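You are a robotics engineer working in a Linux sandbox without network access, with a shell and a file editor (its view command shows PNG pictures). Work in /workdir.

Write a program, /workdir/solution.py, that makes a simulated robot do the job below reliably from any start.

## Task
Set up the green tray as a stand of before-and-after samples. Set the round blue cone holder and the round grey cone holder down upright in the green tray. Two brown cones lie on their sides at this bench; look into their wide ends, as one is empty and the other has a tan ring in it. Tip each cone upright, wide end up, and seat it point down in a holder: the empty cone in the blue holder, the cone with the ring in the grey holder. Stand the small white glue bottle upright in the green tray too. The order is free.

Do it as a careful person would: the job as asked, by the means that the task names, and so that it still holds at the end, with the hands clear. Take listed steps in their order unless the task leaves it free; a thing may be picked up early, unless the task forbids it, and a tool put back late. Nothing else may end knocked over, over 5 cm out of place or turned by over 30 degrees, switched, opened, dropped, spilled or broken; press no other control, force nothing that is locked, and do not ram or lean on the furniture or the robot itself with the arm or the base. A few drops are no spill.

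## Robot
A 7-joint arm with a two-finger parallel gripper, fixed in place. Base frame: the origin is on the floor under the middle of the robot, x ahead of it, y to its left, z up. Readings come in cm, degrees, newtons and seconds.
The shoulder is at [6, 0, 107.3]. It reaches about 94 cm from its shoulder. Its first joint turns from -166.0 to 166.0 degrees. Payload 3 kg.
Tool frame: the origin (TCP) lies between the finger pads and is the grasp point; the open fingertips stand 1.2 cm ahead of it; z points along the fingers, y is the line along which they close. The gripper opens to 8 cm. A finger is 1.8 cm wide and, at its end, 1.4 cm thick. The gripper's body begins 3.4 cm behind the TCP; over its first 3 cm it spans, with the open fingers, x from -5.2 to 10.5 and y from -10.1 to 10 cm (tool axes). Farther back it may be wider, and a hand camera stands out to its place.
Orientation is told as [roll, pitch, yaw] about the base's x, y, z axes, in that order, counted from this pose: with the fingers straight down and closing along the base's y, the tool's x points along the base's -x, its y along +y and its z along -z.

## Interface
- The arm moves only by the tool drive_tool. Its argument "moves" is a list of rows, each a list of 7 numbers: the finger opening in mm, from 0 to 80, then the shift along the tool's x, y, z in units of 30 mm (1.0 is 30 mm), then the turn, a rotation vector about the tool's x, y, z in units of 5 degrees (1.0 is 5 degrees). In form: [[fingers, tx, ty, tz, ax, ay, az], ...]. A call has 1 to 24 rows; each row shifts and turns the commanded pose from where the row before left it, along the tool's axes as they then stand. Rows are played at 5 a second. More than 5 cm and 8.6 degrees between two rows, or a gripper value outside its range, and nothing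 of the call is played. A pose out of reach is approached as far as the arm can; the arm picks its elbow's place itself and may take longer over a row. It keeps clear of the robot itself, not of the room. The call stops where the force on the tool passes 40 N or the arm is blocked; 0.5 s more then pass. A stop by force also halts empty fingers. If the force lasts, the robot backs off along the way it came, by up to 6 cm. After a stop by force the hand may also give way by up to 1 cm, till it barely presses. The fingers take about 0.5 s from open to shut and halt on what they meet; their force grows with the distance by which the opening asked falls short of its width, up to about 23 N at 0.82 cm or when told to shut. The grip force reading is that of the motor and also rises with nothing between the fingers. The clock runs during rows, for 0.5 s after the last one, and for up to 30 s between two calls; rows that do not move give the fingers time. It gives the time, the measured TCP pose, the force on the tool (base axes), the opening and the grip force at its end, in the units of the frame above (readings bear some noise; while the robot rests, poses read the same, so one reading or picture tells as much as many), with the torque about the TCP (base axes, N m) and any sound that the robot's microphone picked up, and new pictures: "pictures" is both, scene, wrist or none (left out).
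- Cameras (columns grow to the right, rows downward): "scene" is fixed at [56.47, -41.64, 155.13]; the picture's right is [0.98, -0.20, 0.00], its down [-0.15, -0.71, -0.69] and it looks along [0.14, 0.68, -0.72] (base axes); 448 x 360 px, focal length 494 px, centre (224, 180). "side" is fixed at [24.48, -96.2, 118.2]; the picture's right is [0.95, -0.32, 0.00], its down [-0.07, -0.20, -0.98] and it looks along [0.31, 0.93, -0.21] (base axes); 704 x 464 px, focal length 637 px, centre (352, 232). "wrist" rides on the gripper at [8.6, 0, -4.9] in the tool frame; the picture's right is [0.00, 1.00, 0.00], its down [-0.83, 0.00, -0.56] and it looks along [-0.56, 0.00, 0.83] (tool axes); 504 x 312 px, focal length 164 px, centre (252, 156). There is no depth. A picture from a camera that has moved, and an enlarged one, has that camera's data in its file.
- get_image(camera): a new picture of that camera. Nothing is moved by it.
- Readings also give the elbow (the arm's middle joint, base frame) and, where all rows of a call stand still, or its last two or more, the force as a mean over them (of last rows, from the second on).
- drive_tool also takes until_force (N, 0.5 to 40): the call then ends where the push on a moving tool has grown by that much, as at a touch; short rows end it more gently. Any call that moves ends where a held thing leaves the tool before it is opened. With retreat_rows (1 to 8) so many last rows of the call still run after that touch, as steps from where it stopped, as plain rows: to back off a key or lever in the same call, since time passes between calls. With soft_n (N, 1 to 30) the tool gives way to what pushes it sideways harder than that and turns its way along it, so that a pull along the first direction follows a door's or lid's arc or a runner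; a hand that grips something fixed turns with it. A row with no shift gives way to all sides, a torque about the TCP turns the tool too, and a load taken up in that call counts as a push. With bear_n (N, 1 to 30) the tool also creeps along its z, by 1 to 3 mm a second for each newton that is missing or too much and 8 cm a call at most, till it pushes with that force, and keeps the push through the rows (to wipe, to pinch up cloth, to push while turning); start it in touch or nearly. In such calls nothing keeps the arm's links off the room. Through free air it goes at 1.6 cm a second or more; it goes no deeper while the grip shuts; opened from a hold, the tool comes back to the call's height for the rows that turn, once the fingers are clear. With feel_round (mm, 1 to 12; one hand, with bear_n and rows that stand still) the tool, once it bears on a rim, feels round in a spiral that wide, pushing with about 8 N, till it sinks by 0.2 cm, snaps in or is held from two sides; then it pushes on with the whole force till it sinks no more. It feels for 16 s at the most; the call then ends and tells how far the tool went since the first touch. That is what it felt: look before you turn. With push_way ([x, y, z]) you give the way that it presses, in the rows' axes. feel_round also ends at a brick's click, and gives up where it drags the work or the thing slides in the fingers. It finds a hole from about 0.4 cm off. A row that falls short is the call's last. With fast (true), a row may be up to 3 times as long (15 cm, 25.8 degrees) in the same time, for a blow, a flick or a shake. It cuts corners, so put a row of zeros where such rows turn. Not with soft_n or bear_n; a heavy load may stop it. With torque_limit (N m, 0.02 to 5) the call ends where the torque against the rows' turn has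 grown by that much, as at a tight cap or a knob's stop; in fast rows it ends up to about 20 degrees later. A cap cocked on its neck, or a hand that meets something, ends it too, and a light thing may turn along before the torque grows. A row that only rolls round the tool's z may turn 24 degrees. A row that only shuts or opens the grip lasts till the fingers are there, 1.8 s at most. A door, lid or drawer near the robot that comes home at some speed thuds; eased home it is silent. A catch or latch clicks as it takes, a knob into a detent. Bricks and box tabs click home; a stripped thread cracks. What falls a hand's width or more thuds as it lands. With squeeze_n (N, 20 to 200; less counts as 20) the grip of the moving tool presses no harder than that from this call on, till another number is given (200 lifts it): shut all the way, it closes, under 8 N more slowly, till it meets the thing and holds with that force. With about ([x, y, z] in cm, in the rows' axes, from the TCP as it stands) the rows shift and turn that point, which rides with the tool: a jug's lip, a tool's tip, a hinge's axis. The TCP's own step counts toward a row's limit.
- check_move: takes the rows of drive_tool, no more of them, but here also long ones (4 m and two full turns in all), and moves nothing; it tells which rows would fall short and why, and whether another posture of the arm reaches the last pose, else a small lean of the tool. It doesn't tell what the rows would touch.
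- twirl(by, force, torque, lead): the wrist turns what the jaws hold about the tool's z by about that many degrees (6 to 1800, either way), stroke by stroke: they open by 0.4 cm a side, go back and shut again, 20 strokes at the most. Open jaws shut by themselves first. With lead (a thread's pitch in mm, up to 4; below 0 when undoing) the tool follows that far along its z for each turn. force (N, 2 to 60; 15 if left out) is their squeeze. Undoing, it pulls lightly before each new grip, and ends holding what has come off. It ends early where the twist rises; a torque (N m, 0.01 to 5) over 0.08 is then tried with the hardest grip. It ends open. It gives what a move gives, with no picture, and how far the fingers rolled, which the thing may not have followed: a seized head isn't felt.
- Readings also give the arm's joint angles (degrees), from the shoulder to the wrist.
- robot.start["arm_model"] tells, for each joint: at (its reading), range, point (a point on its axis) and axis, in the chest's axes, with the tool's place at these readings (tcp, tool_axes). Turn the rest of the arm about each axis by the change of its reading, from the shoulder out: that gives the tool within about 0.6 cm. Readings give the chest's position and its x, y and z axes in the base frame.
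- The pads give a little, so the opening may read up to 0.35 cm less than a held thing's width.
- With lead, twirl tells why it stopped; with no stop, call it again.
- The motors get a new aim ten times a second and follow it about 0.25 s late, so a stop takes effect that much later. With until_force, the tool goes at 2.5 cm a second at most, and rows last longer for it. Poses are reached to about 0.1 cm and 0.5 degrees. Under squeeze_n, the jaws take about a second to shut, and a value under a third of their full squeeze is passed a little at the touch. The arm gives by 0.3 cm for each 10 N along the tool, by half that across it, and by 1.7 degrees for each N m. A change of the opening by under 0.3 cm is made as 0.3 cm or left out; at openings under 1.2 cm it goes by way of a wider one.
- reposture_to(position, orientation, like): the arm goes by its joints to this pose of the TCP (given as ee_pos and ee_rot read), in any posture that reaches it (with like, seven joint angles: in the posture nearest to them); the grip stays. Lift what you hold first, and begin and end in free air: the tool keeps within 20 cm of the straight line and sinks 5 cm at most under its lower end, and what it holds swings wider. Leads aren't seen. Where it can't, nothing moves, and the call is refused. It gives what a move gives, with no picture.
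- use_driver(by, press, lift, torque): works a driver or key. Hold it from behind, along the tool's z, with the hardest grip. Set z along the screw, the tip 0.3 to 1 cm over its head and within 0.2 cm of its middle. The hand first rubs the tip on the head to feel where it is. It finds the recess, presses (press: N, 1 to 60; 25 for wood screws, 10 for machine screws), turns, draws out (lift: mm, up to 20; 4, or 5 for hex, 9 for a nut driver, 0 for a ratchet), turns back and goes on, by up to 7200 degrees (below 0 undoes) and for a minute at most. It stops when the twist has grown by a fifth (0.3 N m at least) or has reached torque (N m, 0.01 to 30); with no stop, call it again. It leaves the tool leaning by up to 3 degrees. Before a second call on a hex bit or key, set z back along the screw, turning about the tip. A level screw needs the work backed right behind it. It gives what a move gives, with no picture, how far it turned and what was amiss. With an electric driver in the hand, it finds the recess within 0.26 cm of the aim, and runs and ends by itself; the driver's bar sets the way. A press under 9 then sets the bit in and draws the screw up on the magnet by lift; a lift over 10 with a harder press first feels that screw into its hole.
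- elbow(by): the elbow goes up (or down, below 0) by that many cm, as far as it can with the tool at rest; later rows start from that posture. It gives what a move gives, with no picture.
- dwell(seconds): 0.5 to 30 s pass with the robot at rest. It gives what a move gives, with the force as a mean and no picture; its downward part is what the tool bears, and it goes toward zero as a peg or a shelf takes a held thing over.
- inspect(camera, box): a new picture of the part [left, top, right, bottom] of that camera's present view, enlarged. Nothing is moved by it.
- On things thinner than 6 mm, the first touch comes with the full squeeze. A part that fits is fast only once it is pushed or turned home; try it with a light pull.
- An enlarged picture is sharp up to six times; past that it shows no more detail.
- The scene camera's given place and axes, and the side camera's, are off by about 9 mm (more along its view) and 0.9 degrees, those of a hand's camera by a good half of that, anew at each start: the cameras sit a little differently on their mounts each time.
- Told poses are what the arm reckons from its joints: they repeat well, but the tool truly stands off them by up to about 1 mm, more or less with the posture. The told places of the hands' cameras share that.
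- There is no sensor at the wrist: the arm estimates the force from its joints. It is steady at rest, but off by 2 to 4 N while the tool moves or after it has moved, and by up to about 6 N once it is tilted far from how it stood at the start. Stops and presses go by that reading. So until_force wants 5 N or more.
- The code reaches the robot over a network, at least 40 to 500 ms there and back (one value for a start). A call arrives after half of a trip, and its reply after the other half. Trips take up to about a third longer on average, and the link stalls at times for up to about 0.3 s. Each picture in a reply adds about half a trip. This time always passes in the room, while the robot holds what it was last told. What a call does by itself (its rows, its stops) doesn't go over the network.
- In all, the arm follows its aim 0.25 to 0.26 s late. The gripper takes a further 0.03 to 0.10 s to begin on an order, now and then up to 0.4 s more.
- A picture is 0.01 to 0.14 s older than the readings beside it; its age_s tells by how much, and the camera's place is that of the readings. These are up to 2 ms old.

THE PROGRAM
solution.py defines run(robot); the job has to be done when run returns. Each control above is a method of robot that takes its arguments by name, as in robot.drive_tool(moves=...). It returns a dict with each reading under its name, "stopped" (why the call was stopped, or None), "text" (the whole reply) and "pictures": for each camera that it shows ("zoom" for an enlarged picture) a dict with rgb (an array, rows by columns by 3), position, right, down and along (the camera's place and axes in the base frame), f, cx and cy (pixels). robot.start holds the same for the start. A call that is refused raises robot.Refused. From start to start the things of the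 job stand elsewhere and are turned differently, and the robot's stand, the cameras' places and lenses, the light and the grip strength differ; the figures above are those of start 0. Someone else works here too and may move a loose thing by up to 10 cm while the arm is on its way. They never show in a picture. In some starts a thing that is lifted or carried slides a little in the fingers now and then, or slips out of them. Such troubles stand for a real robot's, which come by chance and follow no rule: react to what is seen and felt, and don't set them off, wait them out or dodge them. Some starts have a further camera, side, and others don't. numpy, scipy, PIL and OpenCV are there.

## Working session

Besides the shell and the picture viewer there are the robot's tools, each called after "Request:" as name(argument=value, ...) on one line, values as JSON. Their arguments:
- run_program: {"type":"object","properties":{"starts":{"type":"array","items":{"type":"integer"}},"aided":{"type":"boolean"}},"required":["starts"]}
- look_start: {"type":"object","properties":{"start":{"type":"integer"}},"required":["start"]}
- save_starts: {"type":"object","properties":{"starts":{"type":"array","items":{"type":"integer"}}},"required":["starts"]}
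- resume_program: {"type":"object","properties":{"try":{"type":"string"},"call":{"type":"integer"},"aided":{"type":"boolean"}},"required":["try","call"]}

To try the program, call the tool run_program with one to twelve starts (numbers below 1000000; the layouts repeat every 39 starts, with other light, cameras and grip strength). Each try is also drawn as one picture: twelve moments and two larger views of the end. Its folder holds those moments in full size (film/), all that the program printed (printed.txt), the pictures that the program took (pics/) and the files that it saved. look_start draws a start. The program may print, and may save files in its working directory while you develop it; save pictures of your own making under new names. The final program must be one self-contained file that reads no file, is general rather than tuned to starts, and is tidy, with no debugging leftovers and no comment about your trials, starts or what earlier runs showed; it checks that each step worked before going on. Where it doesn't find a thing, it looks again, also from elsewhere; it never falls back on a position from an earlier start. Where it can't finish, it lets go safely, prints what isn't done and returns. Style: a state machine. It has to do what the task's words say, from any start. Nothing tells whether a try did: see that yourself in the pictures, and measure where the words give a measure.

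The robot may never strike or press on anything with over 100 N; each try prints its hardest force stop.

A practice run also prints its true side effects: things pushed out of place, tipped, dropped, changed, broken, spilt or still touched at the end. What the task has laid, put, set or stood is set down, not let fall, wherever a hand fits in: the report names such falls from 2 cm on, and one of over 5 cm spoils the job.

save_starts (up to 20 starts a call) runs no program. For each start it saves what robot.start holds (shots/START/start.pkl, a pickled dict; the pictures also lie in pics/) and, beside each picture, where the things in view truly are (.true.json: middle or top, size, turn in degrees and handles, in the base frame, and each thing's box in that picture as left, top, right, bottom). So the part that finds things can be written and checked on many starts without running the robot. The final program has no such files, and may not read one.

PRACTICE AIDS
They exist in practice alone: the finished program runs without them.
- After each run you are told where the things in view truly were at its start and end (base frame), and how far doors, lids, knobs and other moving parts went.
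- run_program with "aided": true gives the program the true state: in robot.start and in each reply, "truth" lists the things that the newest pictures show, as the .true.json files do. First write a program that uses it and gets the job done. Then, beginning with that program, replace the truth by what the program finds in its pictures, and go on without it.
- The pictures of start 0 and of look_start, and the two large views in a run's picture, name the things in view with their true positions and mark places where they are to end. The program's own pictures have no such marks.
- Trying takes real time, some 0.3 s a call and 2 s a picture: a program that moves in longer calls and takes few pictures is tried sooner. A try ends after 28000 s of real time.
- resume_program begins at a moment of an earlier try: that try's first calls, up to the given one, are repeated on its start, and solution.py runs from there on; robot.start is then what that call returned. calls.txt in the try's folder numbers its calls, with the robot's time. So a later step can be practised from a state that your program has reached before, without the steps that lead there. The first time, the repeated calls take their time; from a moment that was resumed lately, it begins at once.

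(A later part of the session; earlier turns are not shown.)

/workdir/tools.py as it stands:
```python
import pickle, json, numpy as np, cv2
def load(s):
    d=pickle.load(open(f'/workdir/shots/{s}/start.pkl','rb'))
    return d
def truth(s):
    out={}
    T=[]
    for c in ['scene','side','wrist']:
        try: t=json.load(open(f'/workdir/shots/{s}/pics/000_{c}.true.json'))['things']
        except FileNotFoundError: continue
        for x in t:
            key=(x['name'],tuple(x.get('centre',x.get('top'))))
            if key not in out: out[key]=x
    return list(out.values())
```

```bash
cd /workdir; python3 -c "
from tools import *
for s in range(39):
    d=load(s)
    print('==',s,d['ee_pos'],d['ee_rot'],d['chest position'],list(d['pictures']),[ (c,p['position'].tolist(),p['f']) for c,p in d['pictures'].items() if c=='scene'])
    o=[]
    for t in truth(s):
        if t['name']=='cone holder': continue
        if 'size' not in t: o.append(str(t)); continue
        o.append('%s %s y%s'%(t['name'].replace(' cone holder','').replace('green packing ',''),t.get('centre',t.get('top')),t['yaw'])+(' t%s'%t['tilt'] if t.get('tilt') not in (None,0,71) else ''))
    print('    ','; '.join(o))
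" > /tmp/o.txt; head -c 28000 /tmp/o.txt
```

```text
== 0 [41.58, -11.02, 107.14] [0.1, 0.0, -0.1] [0.01, -0.0, 107.3] ['scene', 'wrist', 'side'] [('scene', [56.47, -41.64, 155.13], 494.5)]
     tray [53.3, 32.1, 75.4] y-47.0; brown cone [70.6, 6.6, 76.8] y30.0; blue [92.5, 20.8, 75.5] y-44.0; finished cone [44.3, 31.1, 77.2] y128.0; grey [80.0, 23.6, 75.5] y64.0; glue bottle [96.2, 8.8, 80.4] y178.0
== 1 [9.86, 51.37, 99.91] [0.0, 0.0, 0.0] [0.01, -0.01, 107.31] ['scene', 'wrist', 'side'] [('scene', [73.15, 43.38, 150.45], 454.9)]
     tray [13.0, 71.0, 75.4] y0.0; brown cone [45.2, 59.6, 76.8] y75.0; blue [32.9, 81.1, 75.5] y-172.0; finished cone [7.6, 63.7, 77.2] y175.0; grey [33.0, 61.0, 75.5] y0.0; glue bottle [50.5, 79.1, 80.4] y-26.0; tray [13.0, 71.0, 77.5] y0.0; {'name': 'backpack strap', 'centre': [-11.2, 53.6, 67.6], 'corners': [[-12.7, 58.0, 77.1], [-12.7, 58.0, 77.1], [-11.0, 52.8, 71.0], [-11.0, 52.8, 71.0]], 'top_z': 77.2, 'box': [124, 98, 140, 169]}; black backpack [-14.2, 79.6, 82.5] y0.0
== 2 [-2.96, 47.02, 107.93] [0.0, 0.0, 0.1] [0.0, 0.01, 107.31] ['scene', 'wrist', 'side'] [('scene', [53.52, -1.03, 133.71], 479.8)]
     tray [13.0, 66.0, 75.4] y0.0; brown cone [45.2, 54.6, 76.8] y75.0; blue [37.1, 75.2, 75.5] y98.0; finished cone [7.6, 58.7, 77.2] y175.0; grey [33.0, 56.0, 75.5] y0.0; glue bottle [48.7, 64.5, 80.4] y-42.0; black backpack [-14.2, 74.6, 82.5] y0.0; tray [13.0, 66.0, 77.5] y0.0; {'name': 'backpack strap', 'centre': [-11.2, 48.6, 67.6], 'corners': [[-12.7, 53.0, 77.1], [-12.7, 53.0, 77.1], [-11.0, 47.8, 71.0], [-11.0, 47.8, 71.0]], 'top_z': 77.2, 'box': [56, 187, 77, 282]}; {'name': 'drill quill', 'centre': [-42.0, 63.0, 102.0], 'moves': 'slides', 'axis': [0.0, 0.0, -1.0], 'now': -0.0, 'shut_open': [0.0, 4.6]}; {'name': 'drill chuck',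 'centre': [-42.0, 63.0, 95.0], 'moves': 'turns', 'axis': [0.0, 0.0, 1.0], 'pivot': [-42.0, 63.0, 100.0], 'now': 0.0, 'shut_open': [0.0, 360.0]}
== 3 [20.13, 32.61, 100.28] [0.0, 0.0, 0.0] [0.02, -0.0, 107.29] ['scene', 'wrist', 'side'] [('scene', [50.06, 77.67, 154.88], 401.6)]
     tray [55.9, 37.5, 75.4] y-45.0; brown cone [70.6, 6.6, 76.8] y30.0; blue [83.9, 21.8, 75.5] y-107.0; finished cone [46.9, 36.1, 77.2] y130.0; grey [61.4, 16.5, 75.5] y-32.0; glue bottle [93.5, 11.5, 80.4] y81.0; {'name': 'backpack strap', 'centre': [26.4, 42.3, 67.6], 'corners': [[28.5, 46.5, 77.1], [28.5, 46.5, 77.1], [26.0, 41.6, 71.0], [26.0, 41.6, 71.0]], 'top_z': 77.2}; {'name': 'backpack strap', 'centre': [20.3, 48.2, 64.6], 'corners': [[22.5, 52.5, 77.1], [22.5, 52.5, 77.1], [20.0, 47.7, 71.0], [20.1, 47.6, 49.2]], 'top_z': 77.2}; black backpack [42.7, 62.8, 82.5] y-45.0; {'name': 'drill quill', 'centre': [14.8, 74.2, 102.0], 'moves': 'slides', 'axis': [0.0, 0.0, -1.0], 'now': -0.0, 'shut_open': [0.0, 4.6]}; {'name': 'drill chuck', 'centre': [14.8, 74.2, 95.0], 'moves': 'turns', 'axis': [0.0, 0.0, 1.0], 'pivot': [14.8, 74.2, 100.0], 'now': 0.0, 'shut_open': [0.0, 360.0]}; {'name': 'drill feed lever', 'centre': [23.6, 73.5, 111.5], 'handles': [[21.1, 70.1, 118.5]], 'moves': 'turns', 'axis': [0.71, -0.71, 0.0], 'pivot': [25.6, 76.2, 106.0], 'now': -0.0, 'shut_open': [0.0, 75.0]}; tray [55.9, 37.5, 77.5] y-45.0
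== 4 [43.29, -5.28, 100.34] [0.0, 0.0, 0.0] [-0.0, -0.0, 107.29] ['scene', 'wrist', 'side'] [('scene', [62.49, -52.34, 131.43], 461.3)]
     tray [55.9, 37.5, 75.4] y-45.0; brown cone [70.6, 6.6, 76.8] y30.0; blue [83.9, 33.6, 75.5] y0.0; finished cone [46.9, 36.1, 77.2] y130.0; grey [74.0, 23.8, 75.5] y149.0; glue bottle [95.9, 7.1, 80.4] y28.0
== 5 [37.1, 31.25, 100.37] [0.0, -0.1, 0.2] [-0.01, -0.02, 107.29] ['scene', 'wrist', 'side'] [('scene', [116.65, 33.68, 154.51], 370.7)]
     tray [59.3, 41.6, 75.4] y-46.0; brown cone [77.7, 13.7, 76.8] y30.0; blue [92.8, 22.0, 75.5] y95.0; finished cone [50.2, 40.4, 77.2] y129.0; grey [67.2, 23.1, 75.5] y-46.0; glue bottle [90.2, 4.5, 80.4] y27.0; tray [59.3, 41.6, 77.5] y-46.0; {'name': 'backpack strap', 'centre': [33.5, 49.4, 67.6], 'corners': [[35.6, 53.5, 77.1], [35.6, 53.5, 77.1], [33.1, 48.6, 71.0], [33.1, 48.6, 71.0]], 'top_z': 77.2, 'box': [339, 123, 351, 131]}; black backpack [49.8, 69.9, 82.5] y-45.0; {'name': 'backpack strap', 'centre': [27.4, 55.3, 64.6], 'corners': [[29.6, 59.5, 77.1], [29.6, 59.5, 77.1], [27.1, 54.7, 71.0], [27.1, 54.7, 49.2]], 'top_z': 77.2}
== 6 [25.92, 33.79, 97.95] [0.0, -0.1, 0.1] [0.03, -0.01, 107.3] ['scene', 'wrist', 'side'] [('scene', [-31.71, 58.16, 136.95], 371.4)]
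     tray [17.9, 69.0, 75.4] y84.0; brown cone [45.2, 54.6, 76.8] y75.0; blue [55.6, 71.5, 75.5] y10.0; finished cone [24.6, 62.9, 77.2] y-101.0; grey [43.3, 69.0, 75.5] y160.0; glue bottle [63.8, 51.1, 80.4] y0.0; tray [17.9, 69.0, 77.5] y84.0
== 7 [-13.02, 46.77, 108.3] [0.0, 0.0, 0.0] [-0.01, -0.01, 107.29] ['scene', 'wrist', 'side'] [('scene', [74.04, -25.73, 169.0], 494.5)]
     tray [13.0, 66.0, 75.4] y0.0; brown cone [45.2, 54.6, 76.8] y75.0; blue [36.7, 79.4, 75.5] y-148.0; finished cone [7.6, 58.7, 77.2] y175.0; grey [33.0, 56.0, 75.5] y0.0; glue bottle [65.3, 65.3, 80.4] y57.0; black backpack [-14.2, 74.6, 82.5] y0.0; {'name': 'backpack strap', 'centre': [-11.2, 48.6, 67.6], 'corners': [[-12.7, 53.0, 77.1], [-12.7, 53.0, 77.1], [-11.0, 47.8, 71.0], [-11.0, 47.8, 71.0]], 'top_z': 77.2, 'box': [86, 186, 101, 251]}; {'name': 'backpack strap', 'centre': [-19.7, 48.5, 64.6], 'corners': [[-21.2, 53.0, 77.1], [-21.2, 53.0, 77.1], [-19.5, 47.9, 71.0], [-19.5, 47.9, 49.2]], 'top_z': 77.2, 'box': [64, 176, 83, 255]}
== 8 [45.17, 2.34, 107.35] [0.0, 0.0, 0.0] [-0.01, 0.0, 107.3] ['scene', 'wrist', 'side'] [('scene', [63.57, -54.75, 136.92], 494.5)]
     tray [55.9, 37.5, 75.4] y-45.0; brown cone [70.6, 6.6, 76.8] y30.0; blue [96.2, 13.6, 75.5] y-27.0; finished cone [46.9, 36.1, 77.2] y130.0; grey [62.9, 16.3, 75.5] y-45.0; glue bottle [87.0, -0.8, 80.4] y148.0
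== 9 [38.85, 26.49, 103.87] [0.0, 0.0, 0.1] [0.0, 0.01, 107.31] ['scene', 'wrist', 'side'] [('scene', [58.28, -79.58, 156.35], 494.5)]
     tray [54.1, 32.8, 75.4] y-129.0; brown cone [70.6, 6.7, 76.8] y30.0; blue [95.3, 12.8, 75.5] y19.0; finished cone [51.8, 41.6, 77.2] y46.0; grey [75.2, 20.0, 75.5] y151.0; glue bottle [77.1, -0.9, 80.4] y-59.0; tray [54.1, 32.8, 77.5] y-129.0; black backpack [42.7, 62.8, 82.5] y-45.0; {'name': 'backpack strap', 'centre': [26.4, 42.3, 67.6], 'corners': [[28.5, 46.5, 77.1], [28.5, 46.5, 77.1], [26.0, 41.6, 71.0], [26.0, 41.6, 71.0]], 'top_z': 77.2, 'box': [98, 172, 110, 240]}
== 10 [-14.15, 50.53, 100.57] [0.0, 0.0, 0.0] [0.02, -0.0, 107.3] ['scene', 'wrist', 'side'] [('scene', [73.33, 54.31, 156.5], 367.1)]
     tray [11.9, 72.4, 75.4] y180.0; brown cone [45.2, 59.6, 76.8] y75.0; blue [42.8, 72.2, 75.5] y80.0; finished cone [17.4, 79.7, 77.2] y-5.0; grey [33.0, 61.0, 75.5] y0.0; glue bottle [56.0, 72.5, 80.4] y-173.0; black backpack [-14.2, 79.6, 82.5] y0.0; {'name': 'drill quill', 'centre': [-42.0, 68.0, 102.0], 'moves': 'slides', 'axis': [0.0, 0.0, -1.0], 'now': -0.0, 'shut_open': [0.0, 4.6]}; {'name': 'backpack strap', 'centre': [-11.2, 53.6, 67.6], 'corners': [[-12.7, 58.0, 77.1], [-12.7, 58.0, 77.1], [-11.0, 52.8, 71.0], [-11.0, 52.8, 71.0]], 'top_z': 77.2, 'box': [190, 100, 204, 152]}; {'name': 'drill feed lever', 'centre': [-35.3, 73.7, 111.5], 'handles': [[-34.6, 69.5, 118.5]], 'moves': 'turns', 'axis': [1.0, 0.0, 0.0], 'pivot': [-35.8, 77.0, 106.0], 'now': -0.0, 'shut_open': [0.0, 75.0]}; {'name': 'drill chuck', 'centre': [-42.0, 68.0, 95.0], 'moves': 'turns', 'axis': [0.0, 0.0, 1.0], 'pivot': [-42.0, 68.0, 100.0], 'now': 0.0, 'shut_open': [0.0, 360.0], 'box': [226, 0, 231, 14]}; {'name': 'backpack strap', 'centre': [-19.7, 53.5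, 64.6], 'corners': [[-21.2, 58.0, 77.1], [-21.2, 58.0, 77.1], [-19.5, 52.9, 71.0], [-19.5, 52.9, 49.2]], 'top_z': 77.2, 'box': [189, 82, 203, 144]}; tray [11.9, 72.4, 77.5] y180.0; {'name': 'drill cable', 'centre': [-17.8, 60.1, 58.5], 'corners': [[-29.7, 95.0, 75.4], [-29.7, 95.0, 75.4], [-28.6, 51.4, 67.8], [3.3, 56.3, 57.5]], 'top_z': 76.2, 'box': [185, 69, 203, 195]}
== 11 [27.42, 46.73, 103.18] [0.0, 0.0, 0.0] [-0.01, -0.01, 107.3] ['scene', 'wrist', 'side'] [('scene', [-26.1, 74.3, 144.54], 483.7)]
     tray [13.0, 66.0, 75.4] y0.0; brown cone [45.2, 54.6, 76.8] y75.0; blue [33.1, 72.8, 75.5] y132.0; finished cone [7.6, 58.7, 77.2] y175.0; grey [32.1, 59.8, 75.5] y-1.0; glue bottle [56.3, 74.7, 80.4] y-147.0; tray [13.0, 66.0, 77.5] y0.0
== 12 [26.18, 39.07, 100.78] [0.1, 0.2, -0.4] [0.01, 0.0, 107.3] ['scene', 'wrist', 'side'] [('scene', [11.33, 115.01, 143.57], 429.3)]
     tray [13.0, 66.0, 75.4] y0.0; brown cone [45.2, 54.6, 76.8] y75.0; blue [53.6, 69.7, 75.5] y-74.0; finished cone [7.6, 58.7, 77.2] y175.0; grey [33.0, 56.0, 75.5] y0.0; glue bottle [58.2, 52.8, 80.4] y15.0; tray [13.0, 66.0, 77.5] y0.0
== 13 [-8.9, 42.36, 103.25] [0.0, 0.0, 0.0] [0.01, -0.01, 107.31] ['scene', 'wrist', 'side'] [('scene', [75.97, 30.08, 151.87], 459.5)]
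     tray [13.0, 66.0, 75.4] y0.0; brown cone [45.2, 54.6, 76.8] y75.0; blue [49.7, 76.0, 75.5] y81.0; finished cone [7.6, 58.7, 77.2] y175.0; grey [35.9, 71.1, 75.5] y86.0; glue bottle [57.3, 61.1, 80.4] y120.0; {'name': 'backpack strap', 'centre': [-11.2, 48.6, 67.6], 'corners': [[-12.7, 53.0, 77.1], [-12.7, 53.0, 77.1], [-11.0, 47.8, 71.0], [-11.0, 47.8, 71.0]], 'top_z': 77.2, 'box': [92, 113, 109, 185]}; black backpack [-14.2, 74.6, 82.5] y0.0; {'name': 'drill feed lever', 'centre': [-35.3, 68.7, 111.5], 'handles': [[-34.6, 64.5, 118.5]], 'moves': 'turns', 'axis': [1.0, 0.0, 0.0], 'pivot': [-35.8, 72.0, 106.0], 'now': -0.0, 'shut_open': [0.0, 75.0]}; {'name': 'drill quill', 'centre': [-42.0, 63.0, 102.0], 'moves': 'slides', 'axis': [0.0, 0.0, -1.0], 'now': -0.0, 'shut_open': [0.0, 4.6]}; {'name': 'drill chuck', 'centre': [-42.0, 63.0, 95.0], 'moves': 'turns', 'axis': [0.0, 0.0, 1.0], 'pivot': [-42.0, 63.0, 100.0], 'now': 0.0, 'shut_open': [0.0, 360.0], 'box': [88, 0, 95, 8]}; {'name': 'backpack strap', 'centre': [-19.7, 48.5, 64.6], 'corners': [[-21.2, 53.0, 77.1], [-21.2, 53.0, 77.1], [-19.5, 47.9, 71.0], [-19.5, 47.9, 49.2]], 'top_z': 77.2, 'box': [79, 92, 102, 180]}; tray [13.0, 66.0, 77.5] y0.0
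== 14 [-2.66, 39.46, 106.05] [0.0, 0.0, 0.0] [0.01, -0.02, 107.32] ['scene', 'wrist', 'side'] [('scene', [92.46, -7.23, 165.44], 494.5)]
     tray [13.8, 62.8, 75.4] y0.0; brown cone [45.2, 54.6, 76.8] y75.0; blue [34.2, 85.3, 75.5] y76.0; finished cone [8.4, 55.5, 77.2] y175.0; grey [47.1, 75.1, 75.5] y123.0; glue bottle [57.2, 52.2, 80.4] y48.0; {'name': 'backpack strap', 'centre': [-11.2, 48.6, 67.6], 'corners': [[-12.7, 53.0, 77.1], [-12.7, 53.0, 77.1], [-11.0, 47.8, 71.0], [-11.0, 47.8, 71.0]], 'top_z': 77.2, 'box': [123, 152, 133, 217]}; tray [13.8, 62.8, 77.5] y0.0; black backpack [-14.2, 74.6, 82.5] y0.0; {'name': 'drill switch', 'centre': [-42.0, 57.8, 106.4], 'handles': [[-42.0, 57.4, 106.4]], 'moves': 'turns', 'axis': [-1.0, 0.0, 0.0], 'pivot': [-42.0, 58.0, 106.5], 'now': -12.0, 'shut_open': [-12.0, 12.0]}; {'name': 'drill feed lever', 'centre': [-35.3, 68.7, 111.5], 'handles': [[-34.6, 64.5, 118.5]], 'moves': 'turns', 'axis': [1.0, 0.0, 0.0], 'pivot': [-35.8, 72.0, 106.0], 'now': -0.0, 'shut_open': [0.0, 75.0], 'box': [115, 0, 138, 26]}
== 15 [44.77, 9.93, 107.87] [0.0, 0.0, 0.0] [0.01, 0.01, 107.29] ['scene', 'wrist', 'side'] [('scene', [91.04, 71.26, 154.69], 403.2)]
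     tray [55.9, 37.5, 75.4] y-45.0; brown cone [70.6, 6.6, 76.8] y30.0; blue [96.1, 12.8, 75.5] y-104.0; finished cone [46.9, 36.1, 77.2] y130.0; grey [62.9, 16.3, 75.5] y-45.0; glue bottle [84.8, -1.5, 80.4] y53.0; tray [55.9, 37.5, 77.5] y-45.0
== 16 [21.09, 39.35, 99.38] [0.0, 0.0, 0.0] [-0.01, 0.01, 107.29] ['scene', 'wrist', 'side'] [('scene', [-9.66, 125.32, 181.42], 494.5)]
     tray [13.0, 66.0, 75.4] y0.0; brown cone [45.2, 54.6, 76.8] y75.0; blue [59.0, 71.0, 75.5] y90.0; finished cone [7.6, 58.7, 77.2] y175.0; grey [36.3, 79.8, 75.5] y-50.0; glue bottle [56.9, 61.3, 80.4] y177.0; tray [13.0, 66.0, 77.5] y0.0
== 17 [39.8, 27.74, 104.4] [0.0, 0.0, 0.0] [0.0, -0.01, 107.29] ['scene', 'wrist', 'side'] [('scene', [-19.76, 99.89, 133.69], 442.7)]
     tray [13.0, 66.0, 75.4] y0.0; brown cone [45.2, 54.6, 76.8] y75.0; blue [58.9, 62.7, 75.5] y19.0; finished cone [7.6, 58.7, 77.2] y175.0; grey [33.0, 56.0, 75.5] y0.0; glue bottle [51.3, 74.1, 80.4] y-21.0
== 18 [15.22, 37.96, 102.95] [0.0, -0.1, 0.2] [0.01, -0.0, 107.3] ['scene', 'wrist', 'side'] [('scene', [73.51, 11.59, 133.94], 486.9)]
     tray [13.0, 66.0, 75.4] y0.0; brown cone [45.2, 54.6, 76.8] y75.0; blue [34.1, 85.8, 75.5] y-15.0; finished cone [7.6, 58.7, 77.2] y175.0; grey [33.0, 56.0, 75.5] y0.0; glue bottle [55.8, 58.2, 80.4] y-5.0; tray [13.0, 66.0, 77.5] y0.0
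== 19 [42.01, 37.02, 99.02] [0.0, 0.0, 0.0] [-0.0, 0.0, 107.3] ['scene', 'wrist', 'side'] [('scene', [65.03, 112.37, 140.15], 448.6)]
     tray [13.0, 71.0, 75.4] y0.0; brown cone [45.2, 59.6, 76.8] y75.0; blue [46.9, 73.2, 75.5] y-88.0; finished cone [7.6, 63.7, 77.2] y175.0; grey [33.0, 61.0, 75.5] y0.0; glue bottle [58.2, 71.7, 80.4] y-161.0
== 20 [6.95, 37.68, 105.18] [-0.1, 0.0, 0.0] [-0.02, -0.0, 107.29] ['scene', 'wrist', 'side'] [('scene', [-22.51, 119.88, 170.21], 494.5)]
     tray [13.0, 66.0, 75.4] y0.0; brown cone [45.2, 54.6, 76.8] y75.0; blue [40.8, 74.5, 75.5] y122.0; finished cone [7.6, 58.7, 77.2] y175.0; grey [33.0, 56.0, 75.5] y0.0; glue bottle [58.5, 72.0, 80.4] y111.0; tray [13.0, 66.0, 77.5] y0.0; {'name': 'backpack strap', 'centre': [-11.2, 48.6, 67.6], 'corners': [[-12.7, 53.0, 77.1], [-12.7, 53.0, 77.1], [-11.0, 47.8, 71.0], [-11.0, 47.8, 71.0]], 'top_z': 77.2}
== 21 [5.88, 39.27, 107.95] [0.0, -0.1, 0.3] [0.01, -0.0, 107.3] ['scene', 'wrist', 'side'] [('scene', [25.09, 120.03, 143.92], 417.4)]
     tray [13.0, 71.0, 75.4] y0.0; brown cone [45.2, 59.6, 76.8] y75.0; blue [37.3, 79.0, 75.5] y-19.0; finished cone [7.6, 63.7, 77.2] y175.0; grey [33.0, 61.0, 75.5] y0.0; glue bottle [48.6, 75.1, 80.4] y-53.0
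== 22 [17.24, 39.55, 101.98] [0.0, 0.0, 0.0] [-0.0, 0.0, 107.31] ['scene', 'wrist', 'side'] [('scene', [-24.48, 97.91, 131.36], 488.5)]
     tray [13.0, 66.0, 75.4] y0.0; brown cone [45.2, 54.6, 76.8] y75.0; blue [43.3, 68.8, 75.5] y-42.0; finished cone [7.6, 58.7, 77.2] y175.0; grey [33.0, 56.0, 75.5] y0.0; glue bottle [66.1, 53.8, 80.4] y0.0; tray [13.0, 66.0, 77.5] y0.0
== 23 [42.46, 23.51, 98.94] [0.0, 0.0, 0.0] [0.0, 0.0, 107.3] ['scene', 'wrist', 'side'] [('scene', [74.34, -56.08, 176.99], 494.5)]
     tray [55.9, 37.5, 75.4] y-45.0; brown cone [70.6, 6.6, 76.8] y30.0; blue [92.7, 27.2, 75.5] y-61.0; finished cone [46.9, 36.1, 77.2] y130.0; grey [78.1, 30.2, 75.5] y-38.0; glue bottle [89.8, 7.1, 80.4] y-112.0; tray [55.9, 37.5, 77.5] y-45.0; {'name': 'backpack strap', 'centre': [26.4, 42.3, 67.6], 'corners': [[28.5, 46.5, 77.1], [28.5, 46.5, 77.1], [26.0, 41.6, 71.0], [26.0, 41.6, 71.0]], 'top_z': 77.2, 'box': [100, 139, 113, 190]}; black backpack [42.7, 62.8, 82.5] y-45.0
== 24 [40.03, 24.1, 108.69] [0.0, 0.0, 0.0] [-0.0, -0.01, 107.29] ['scene', 'wrist', 'side'] [('scene', [46.64, -27.12, 157.32], 403.1)]
     tray [55.8, 37.5, 75.4] y-45.0; brown cone [70.6, 6.7, 76.8] y30.0; blue [85.7, 39.1, 75.5] y151.0; finished cone [46.9, 36.2, 77.2] y130.0; grey [62.9, 16.3, 75.5] y-45.0; glue bottle [92.5, -0.5, 80.4] y-104.0; tray [55.8, 37.5, 77.5] y-45.0
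== 25 [13.15, 52.42, 103.24] [0.0, 0.0, 0.0] [-0.01, 0.01, 107.31] ['scene', 'wrist', 'side'] [('scene', [75.4, -0.96, 131.57], 432.1)]
     tray [13.0, 66.0, 75.4] y0.0; brown cone [45.2, 54.6, 76.8] y75.0; blue [45.1, 67.9, 75.5] y115.0; finished cone [7.6, 58.7, 77.2] y175.0; grey [33.0, 56.0, 75.5] y0.0; glue bottle [66.2, 61.4, 80.4] y86.0; tray [13.0, 66.0, 77.5] y0.0; black backpack [-14.2, 74.6, 82.5] y0.0; {'name': 'backpack strap', 'centre': [-11.2, 48.6, 67.6], 'corners': [[-12.7, 53.0, 77.1], [-12.7, 53.0, 77.1], [-11.0, 47.8, 71.0], [-11.0, 47.8, 71.0]], 'top_z': 77.2, 'box': [52, 188, 69, 270]}
== 26 [35.31, 12.91, 107.67] [0.1, 0.1, 0.0] [-0.02, -0.02, 107.31] ['scene', 'wrist', 'side'] [('scene', [79.16, -30.87, 151.42], 428.2)]
     tray [59.4, 41.0, 75.4] y-45.0; brown cone [74.2, 10.2, 76.8] y30.0; blue [91.2, 24.2, 75.5] y126.0; finished cone [50.4, 39.7, 77.2] y130.0; grey [66.5, 19.8, 75.5] y-45.0; glue bottle [91.0, 9.0, 80.4] y175.0
== 27 [39.36, 33.87, 106.96] [0.0, 0.0, 0.0] [-0.01, -0.02, 107.28] ['scene', 'wrist', 'side'] [('scene', [48.86, -45.41, 140.16], 431.2)]
     tray [53.3, 35.1, 75.4] y136.0; brown cone [70.6, 6.6, 76.8] y30.0; blue [75.6, 45.3, 75.5] y27.0; finished cone [62.3, 36.5, 77.2] y-49.0; grey [62.9, 16.3, 75.5] y-45.0; glue bottle [82.9, -6.3, 80.4] y79.0; tray [53.3, 35.1, 77.5] y136.0; black backpack [42.7, 62.8, 82.5] y-45.0; {'name': 'backpack strap', 'centre': [26.4, 42.3, 67.6], 'corners': [[28.5, 46.5, 77.1], [28.5, 46.5, 77.1], [26.0, 41.6, 71.0], [26.0, 41.6, 71.0]], 'top_z': 77.2, 'box': [56, 183, 75, 261]}; {'name': 'drill feed lever', 'centre': [23.6, 73.5, 111.5], 'handles': [[21.1, 70.1, 118.5]], 'moves': 'turns', 'axis': [0.71, -0.71, 0.0], 'pivot': [25.6, 76.2, 106.0], 'now': -0.0, 'shut_open': [0.0, 75.0],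 'box': [28, 13, 51, 38]}
== 28 [-9.53, 44.36, 99.15] [0.0, 0.0, 0.0] [0.01, -0.02, 107.3] ['scene', 'wrist', 'side'] [('scene', [48.35, 8.09, 151.11], 410.7)]
     tray [13.0, 66.0, 75.4] y0.0; brown cone [45.2, 54.6, 76.8] y75.0; blue [40.6, 72.5, 75.5] y31.0; finished cone [7.6, 58.7, 77.2] y175.0; grey [33.3, 59.5, 75.5] y91.0; glue bottle [56.1, 64.8, 80.4] y16.0; {'name': 'backpack strap', 'centre': [-11.2, 48.6, 67.6], 'corners': [[-12.7, 53.0, 77.1], [-12.7, 53.0, 77.1], [-11.0, 47.8, 71.0], [-11.0, 47.8, 71.0]], 'top_z': 77.2, 'box': [84, 180, 106, 249]}; black backpack [-14.2, 74.6, 82.5] y0.0; {'name': 'backpack strap', 'centre': [-19.7, 48.5, 64.6], 'corners': [[-21.2, 53.0, 77.1], [-21.2, 53.0, 77.1], [-19.5, 47.9, 71.0], [-19.5, 47.9, 49.2]], 'top_z': 77.2, 'box': [57, 167, 87, 250]}; {'name': 'drill feed lever', 'centre': [-35.3, 68.7, 111.5], 'handles': [[-34.6, 64.5, 118.5]], 'moves': 'turns', 'axis': [1.0, 0.0, 0.0], 'pivot': [-35.8, 72.0, 106.0], 'now': -0.0, 'shut_open': [0.0, 75.0], 'box': [20, 0, 46, 23]}; {'name': 'drill chuck', 'centre': [-42.0, 63.0, 95.0], 'moves': 'turns', 'axis': [0.0, 0.0, 1.0], 'pivot': [-42.0, 63.0, 100.0], 'now': 0.0, 'shut_open': [0.0, 360.0]}; tray [13.0, 66.0, 77.5] y0.0; {'name': 'drill cable', 'centre': [-17.8, 55.1, 58.5], 'corners': [[-29.7, 90.0, 75.4], [-29.7, 90.0, 75.4], [-28.6, 46.4, 67.8], [3.3, 51.3, 57.5]], 'top_z': 76.2, 'box': [29, 148, 156, 292]}
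== 29 [21.41, 35.03, 104.13] [0.0, 0.0, 0.0] [-0.01, -0.02, 107.3] ['scene', 'wrist', 'side'] [('scene', [79.64, 20.37, 129.75], 470.5)]
     tray [13.0, 71.0, 75.4] y0.0; brown cone [45.2, 59.6, 76.8] y75.0; blue [34.8, 86.0, 75.5] y43.0; finished cone [7.6, 63.7, 77.2] y175.0; grey [33.0, 61.0, 75.5] y0.0; glue bottle [48.8, 75.5, 80.4] y-158.0
== 30 [47.08, -17.4, 99.23] [0.0, 0.0, 0.2] [-0.01, 0.01, 107.3] ['scene', 'wrist', 'side'] [('scene', [105.98, 39.19, 161.87], 391.4)]
     tray [56.6, 38.5, 75.4] y-47.0; brown cone [70.6, 6.7, 76.8] y30.0; blue [92.2, 17.0, 75.5] y1.0; finished cone [47.5, 37.4, 77.2] y128.0; grey [74.0, 23.8, 75.5] y136.0; glue bottle [80.2, -4.2, 80.4] y55.0
== 31 [41.28, 22.32, 97.68] [0.0, 0.0, 0.0] [-0.02, 0.01, 107.29] ['scene', 'wrist', 'side'] [('scene', [75.75, 79.11, 158.68], 404.0)]
     tray [55.8, 37.5, 75.4] y-45.0; brown cone [70.6, 6.7, 76.8] y30.0; blue [89.4, 35.2, 75.5] y83.0; finished cone [46.9, 36.2, 77.2] y130.0; grey [62.9, 16.3, 75.5] y-45.0; glue bottle [99.4, 5.8, 80.4] y-50.0; tray [55.8, 37.5, 77.5] y-45.0; {'name': 'backpack strap', 'centre': [26.4, 42.3, 67.6], 'corners': [[28.5, 46.5, 77.1], [28.5, 46.5, 77.1], [26.0, 41.6, 71.0], [26.0, 41.6, 71.0]], 'top_z': 77.2}; black backpack [42.7, 62.8, 82.5] y-45.0
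== 32 [5.17, 48.19, 104.32] [-0.1, 0.1, 0.1] [0.01, -0.0, 107.27] ['scene', 'wrist', 'side'] [('scene', [67.48, 36.91, 155.01], 469.1)]
     tray [13.0, 66.0, 75.4] y0.0; brown cone [45.2, 54.6, 76.8] y75.0; blue [40.6, 77.6, 75.5] y-122.0; finished cone [7.6, 58.7, 77.2] y175.0; grey [33.0, 56.0, 75.5] y0.0; glue bottle [52.5, 70.9, 80.4] y-157.0; tray [13.0, 66.0, 77.5] y0.0; black backpack [-14.2, 74.6, 82.5] y0.0; {'name': 'backpack strap', 'centre': [-11.2, 48.6, 67.6], 'corners': [[-12.7, 53.0, 77.1], [-12.7, 53.0, 77.1], [-11.0, 47.8, 71.0], [-11.0, 47.8, 71.0]], 'top_z': 77.2, 'box': [114, 97, 131, 169]}
== 33 [9.32, 45.9, 104.03] [0.0, 0.0, 0.0] [0.0, -0.02, 107.3] ['scene', 'wrist', 'side'] [('scene', [100.24, -7.38, 149.93], 494.5)]
     tray [13.0, 66.0, 75.4] y0.0; brown cone [45.2, 54.6, 76.8] y75.0; blue [41.0, 79.3, 75.5] y-10.0; finished cone [7.6, 58.7, 77.2] y175.0; grey [33.0, 56.0, 75.5] y0.0; glue bottle [55.7, 58.7, 80.4] y30.0; tray [13.0, 66.0, 77.5] y0.0; black backpack [-14.2, 74.6, 82.5] y0.0; {'name': 'backpack strap', 'centre': [-11.2, 48.6, 67.6], 'corners': [[-12.7, 53.0, 77.1], [-12.7, 53.0, 77.1], [-11.0, 47.8, 71.0], [-11.0, 47.8, 71.0]], 'top_z': 77.2, 'box': [100, 173, 112, 245]}
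== 34 [27.3, 44.25, 104.87] [0.0, 0.0, 0.1] [0.02, -0.01, 107.3] ['scene', 'wrist', 'side'] [('scene', [-24.49, 76.56, 145.25], 425.2)]
     tray [13.0, 66.0, 75.4] y0.0; brown cone [45.2, 54.6, 76.8] y75.0; blue [52.0, 67.1, 75.5] y-3.0; finished cone [7.6, 58.7, 77.2] y175.0; grey [33.0, 56.0, 75.5] y0.0; glue bottle [60.7, 51.8, 80.4] y-70.0; tray [13.0, 66.0, 77.5] y0.0
== 35 [43.74, 21.02, 105.33] [0.0, 0.0, 0.0] [0.0, 0.02, 107.3] ['scene', 'wrist', 'side'] [('scene', [26.24, 72.57, 138.45], 397.4)]
     tray [55.8, 37.5, 75.4] y-45.0; brown cone [70.6, 6.7, 76.8] y30.0; blue [94.4, 15.4, 75.5] y-136.0; finished cone [46.9, 36.2, 77.2] y130.0; grey [61.7, 15.9, 75.5] y44.0; glue bottle [92.9, 1.3, 80.4] y169.0; tray [55.8, 37.5, 77.5] y-45.0
== 36 [39.08, 22.54, 107.28] [0.0, 0.1, -0.1] [0.01, -0.0, 107.29] ['scene', 'wrist', 'side'] [('scene', [22.66, 111.18, 153.98], 390.9)]
     tray [13.0, 66.0, 75.4] y0.0; brown cone [45.2, 54.6, 76.8] y75.0; blue [34.5, 86.4, 75.5] y-110.0; finished cone [7.6, 58.7, 77.2] y175.0; grey [33.0, 56.0, 75.5] y0.0; glue bottle [58.2, 68.5, 80.4] y-16.0
== 37 [25.45, 46.62, 108.19] [0.0, 0.0, 0.0] [0.01, -0.01, 107.31] ['scene', 'wrist', 'side'] [('scene', [-27.67, 85.97, 135.63], 481.1)]
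     tray [13.0, 66.0, 75.4] y0.0; brown cone [45.2, 54.6, 76.8] y75.0; blue [38.3, 74.7, 75.5] y-46.0; finished cone [7.6, 58.7, 77.2] y175.0; grey [33.0, 56.0, 75.5] y0.0; glue bottle [60.7, 71.1, 80.4] y-140.0; tray [13.0, 66.0, 77.5] y0.0
== 38 [-1.54, 39.14, 99.6] [0.0, 0.0, -0.1] [0.01, -0.01, 107.28] ['scene', 'wrist', 'side'] [('scene', [-6.81, 106.06, 150.2], 419.0)]
     tray [13.0, 66.0, 75.4] y0.0; brown cone [45.2, 54.6, 76.8] y75.0; blue [48.0, 80.6, 75.5] y73.0; finished cone [7.6, 58.7, 77.2] y175.0; grey [33.0, 56.0, 75.5] y0.0; glue bottle [61.7, 62.5, 80.4] y70.0; {'name': 'backpack strap', 'centre': [-11.2, 48.6, 67.6], 'corners': [[-12.7, 53.0, 77.1], [-12.7, 53.0, 77.1], [-11.0, 47.8, 71.0], [-11.0, 47.8, 71.0]], 'top_z': 77.2}; tray [13.0, 66.0, 77.5] y0.0; black backpack [-14.2, 74.6, 82.5] y0.0; {'name': 'backpack strap', 'centre': [-19.7, 48.5, 64.6], 'corners': [[-21.2, 53.0, 77.1], [-21.2, 53.0, 77.1], [-19.5, 47.9, 71.0], [-19.5, 47.9, 49.2]], 'top_z': 77.2}
```

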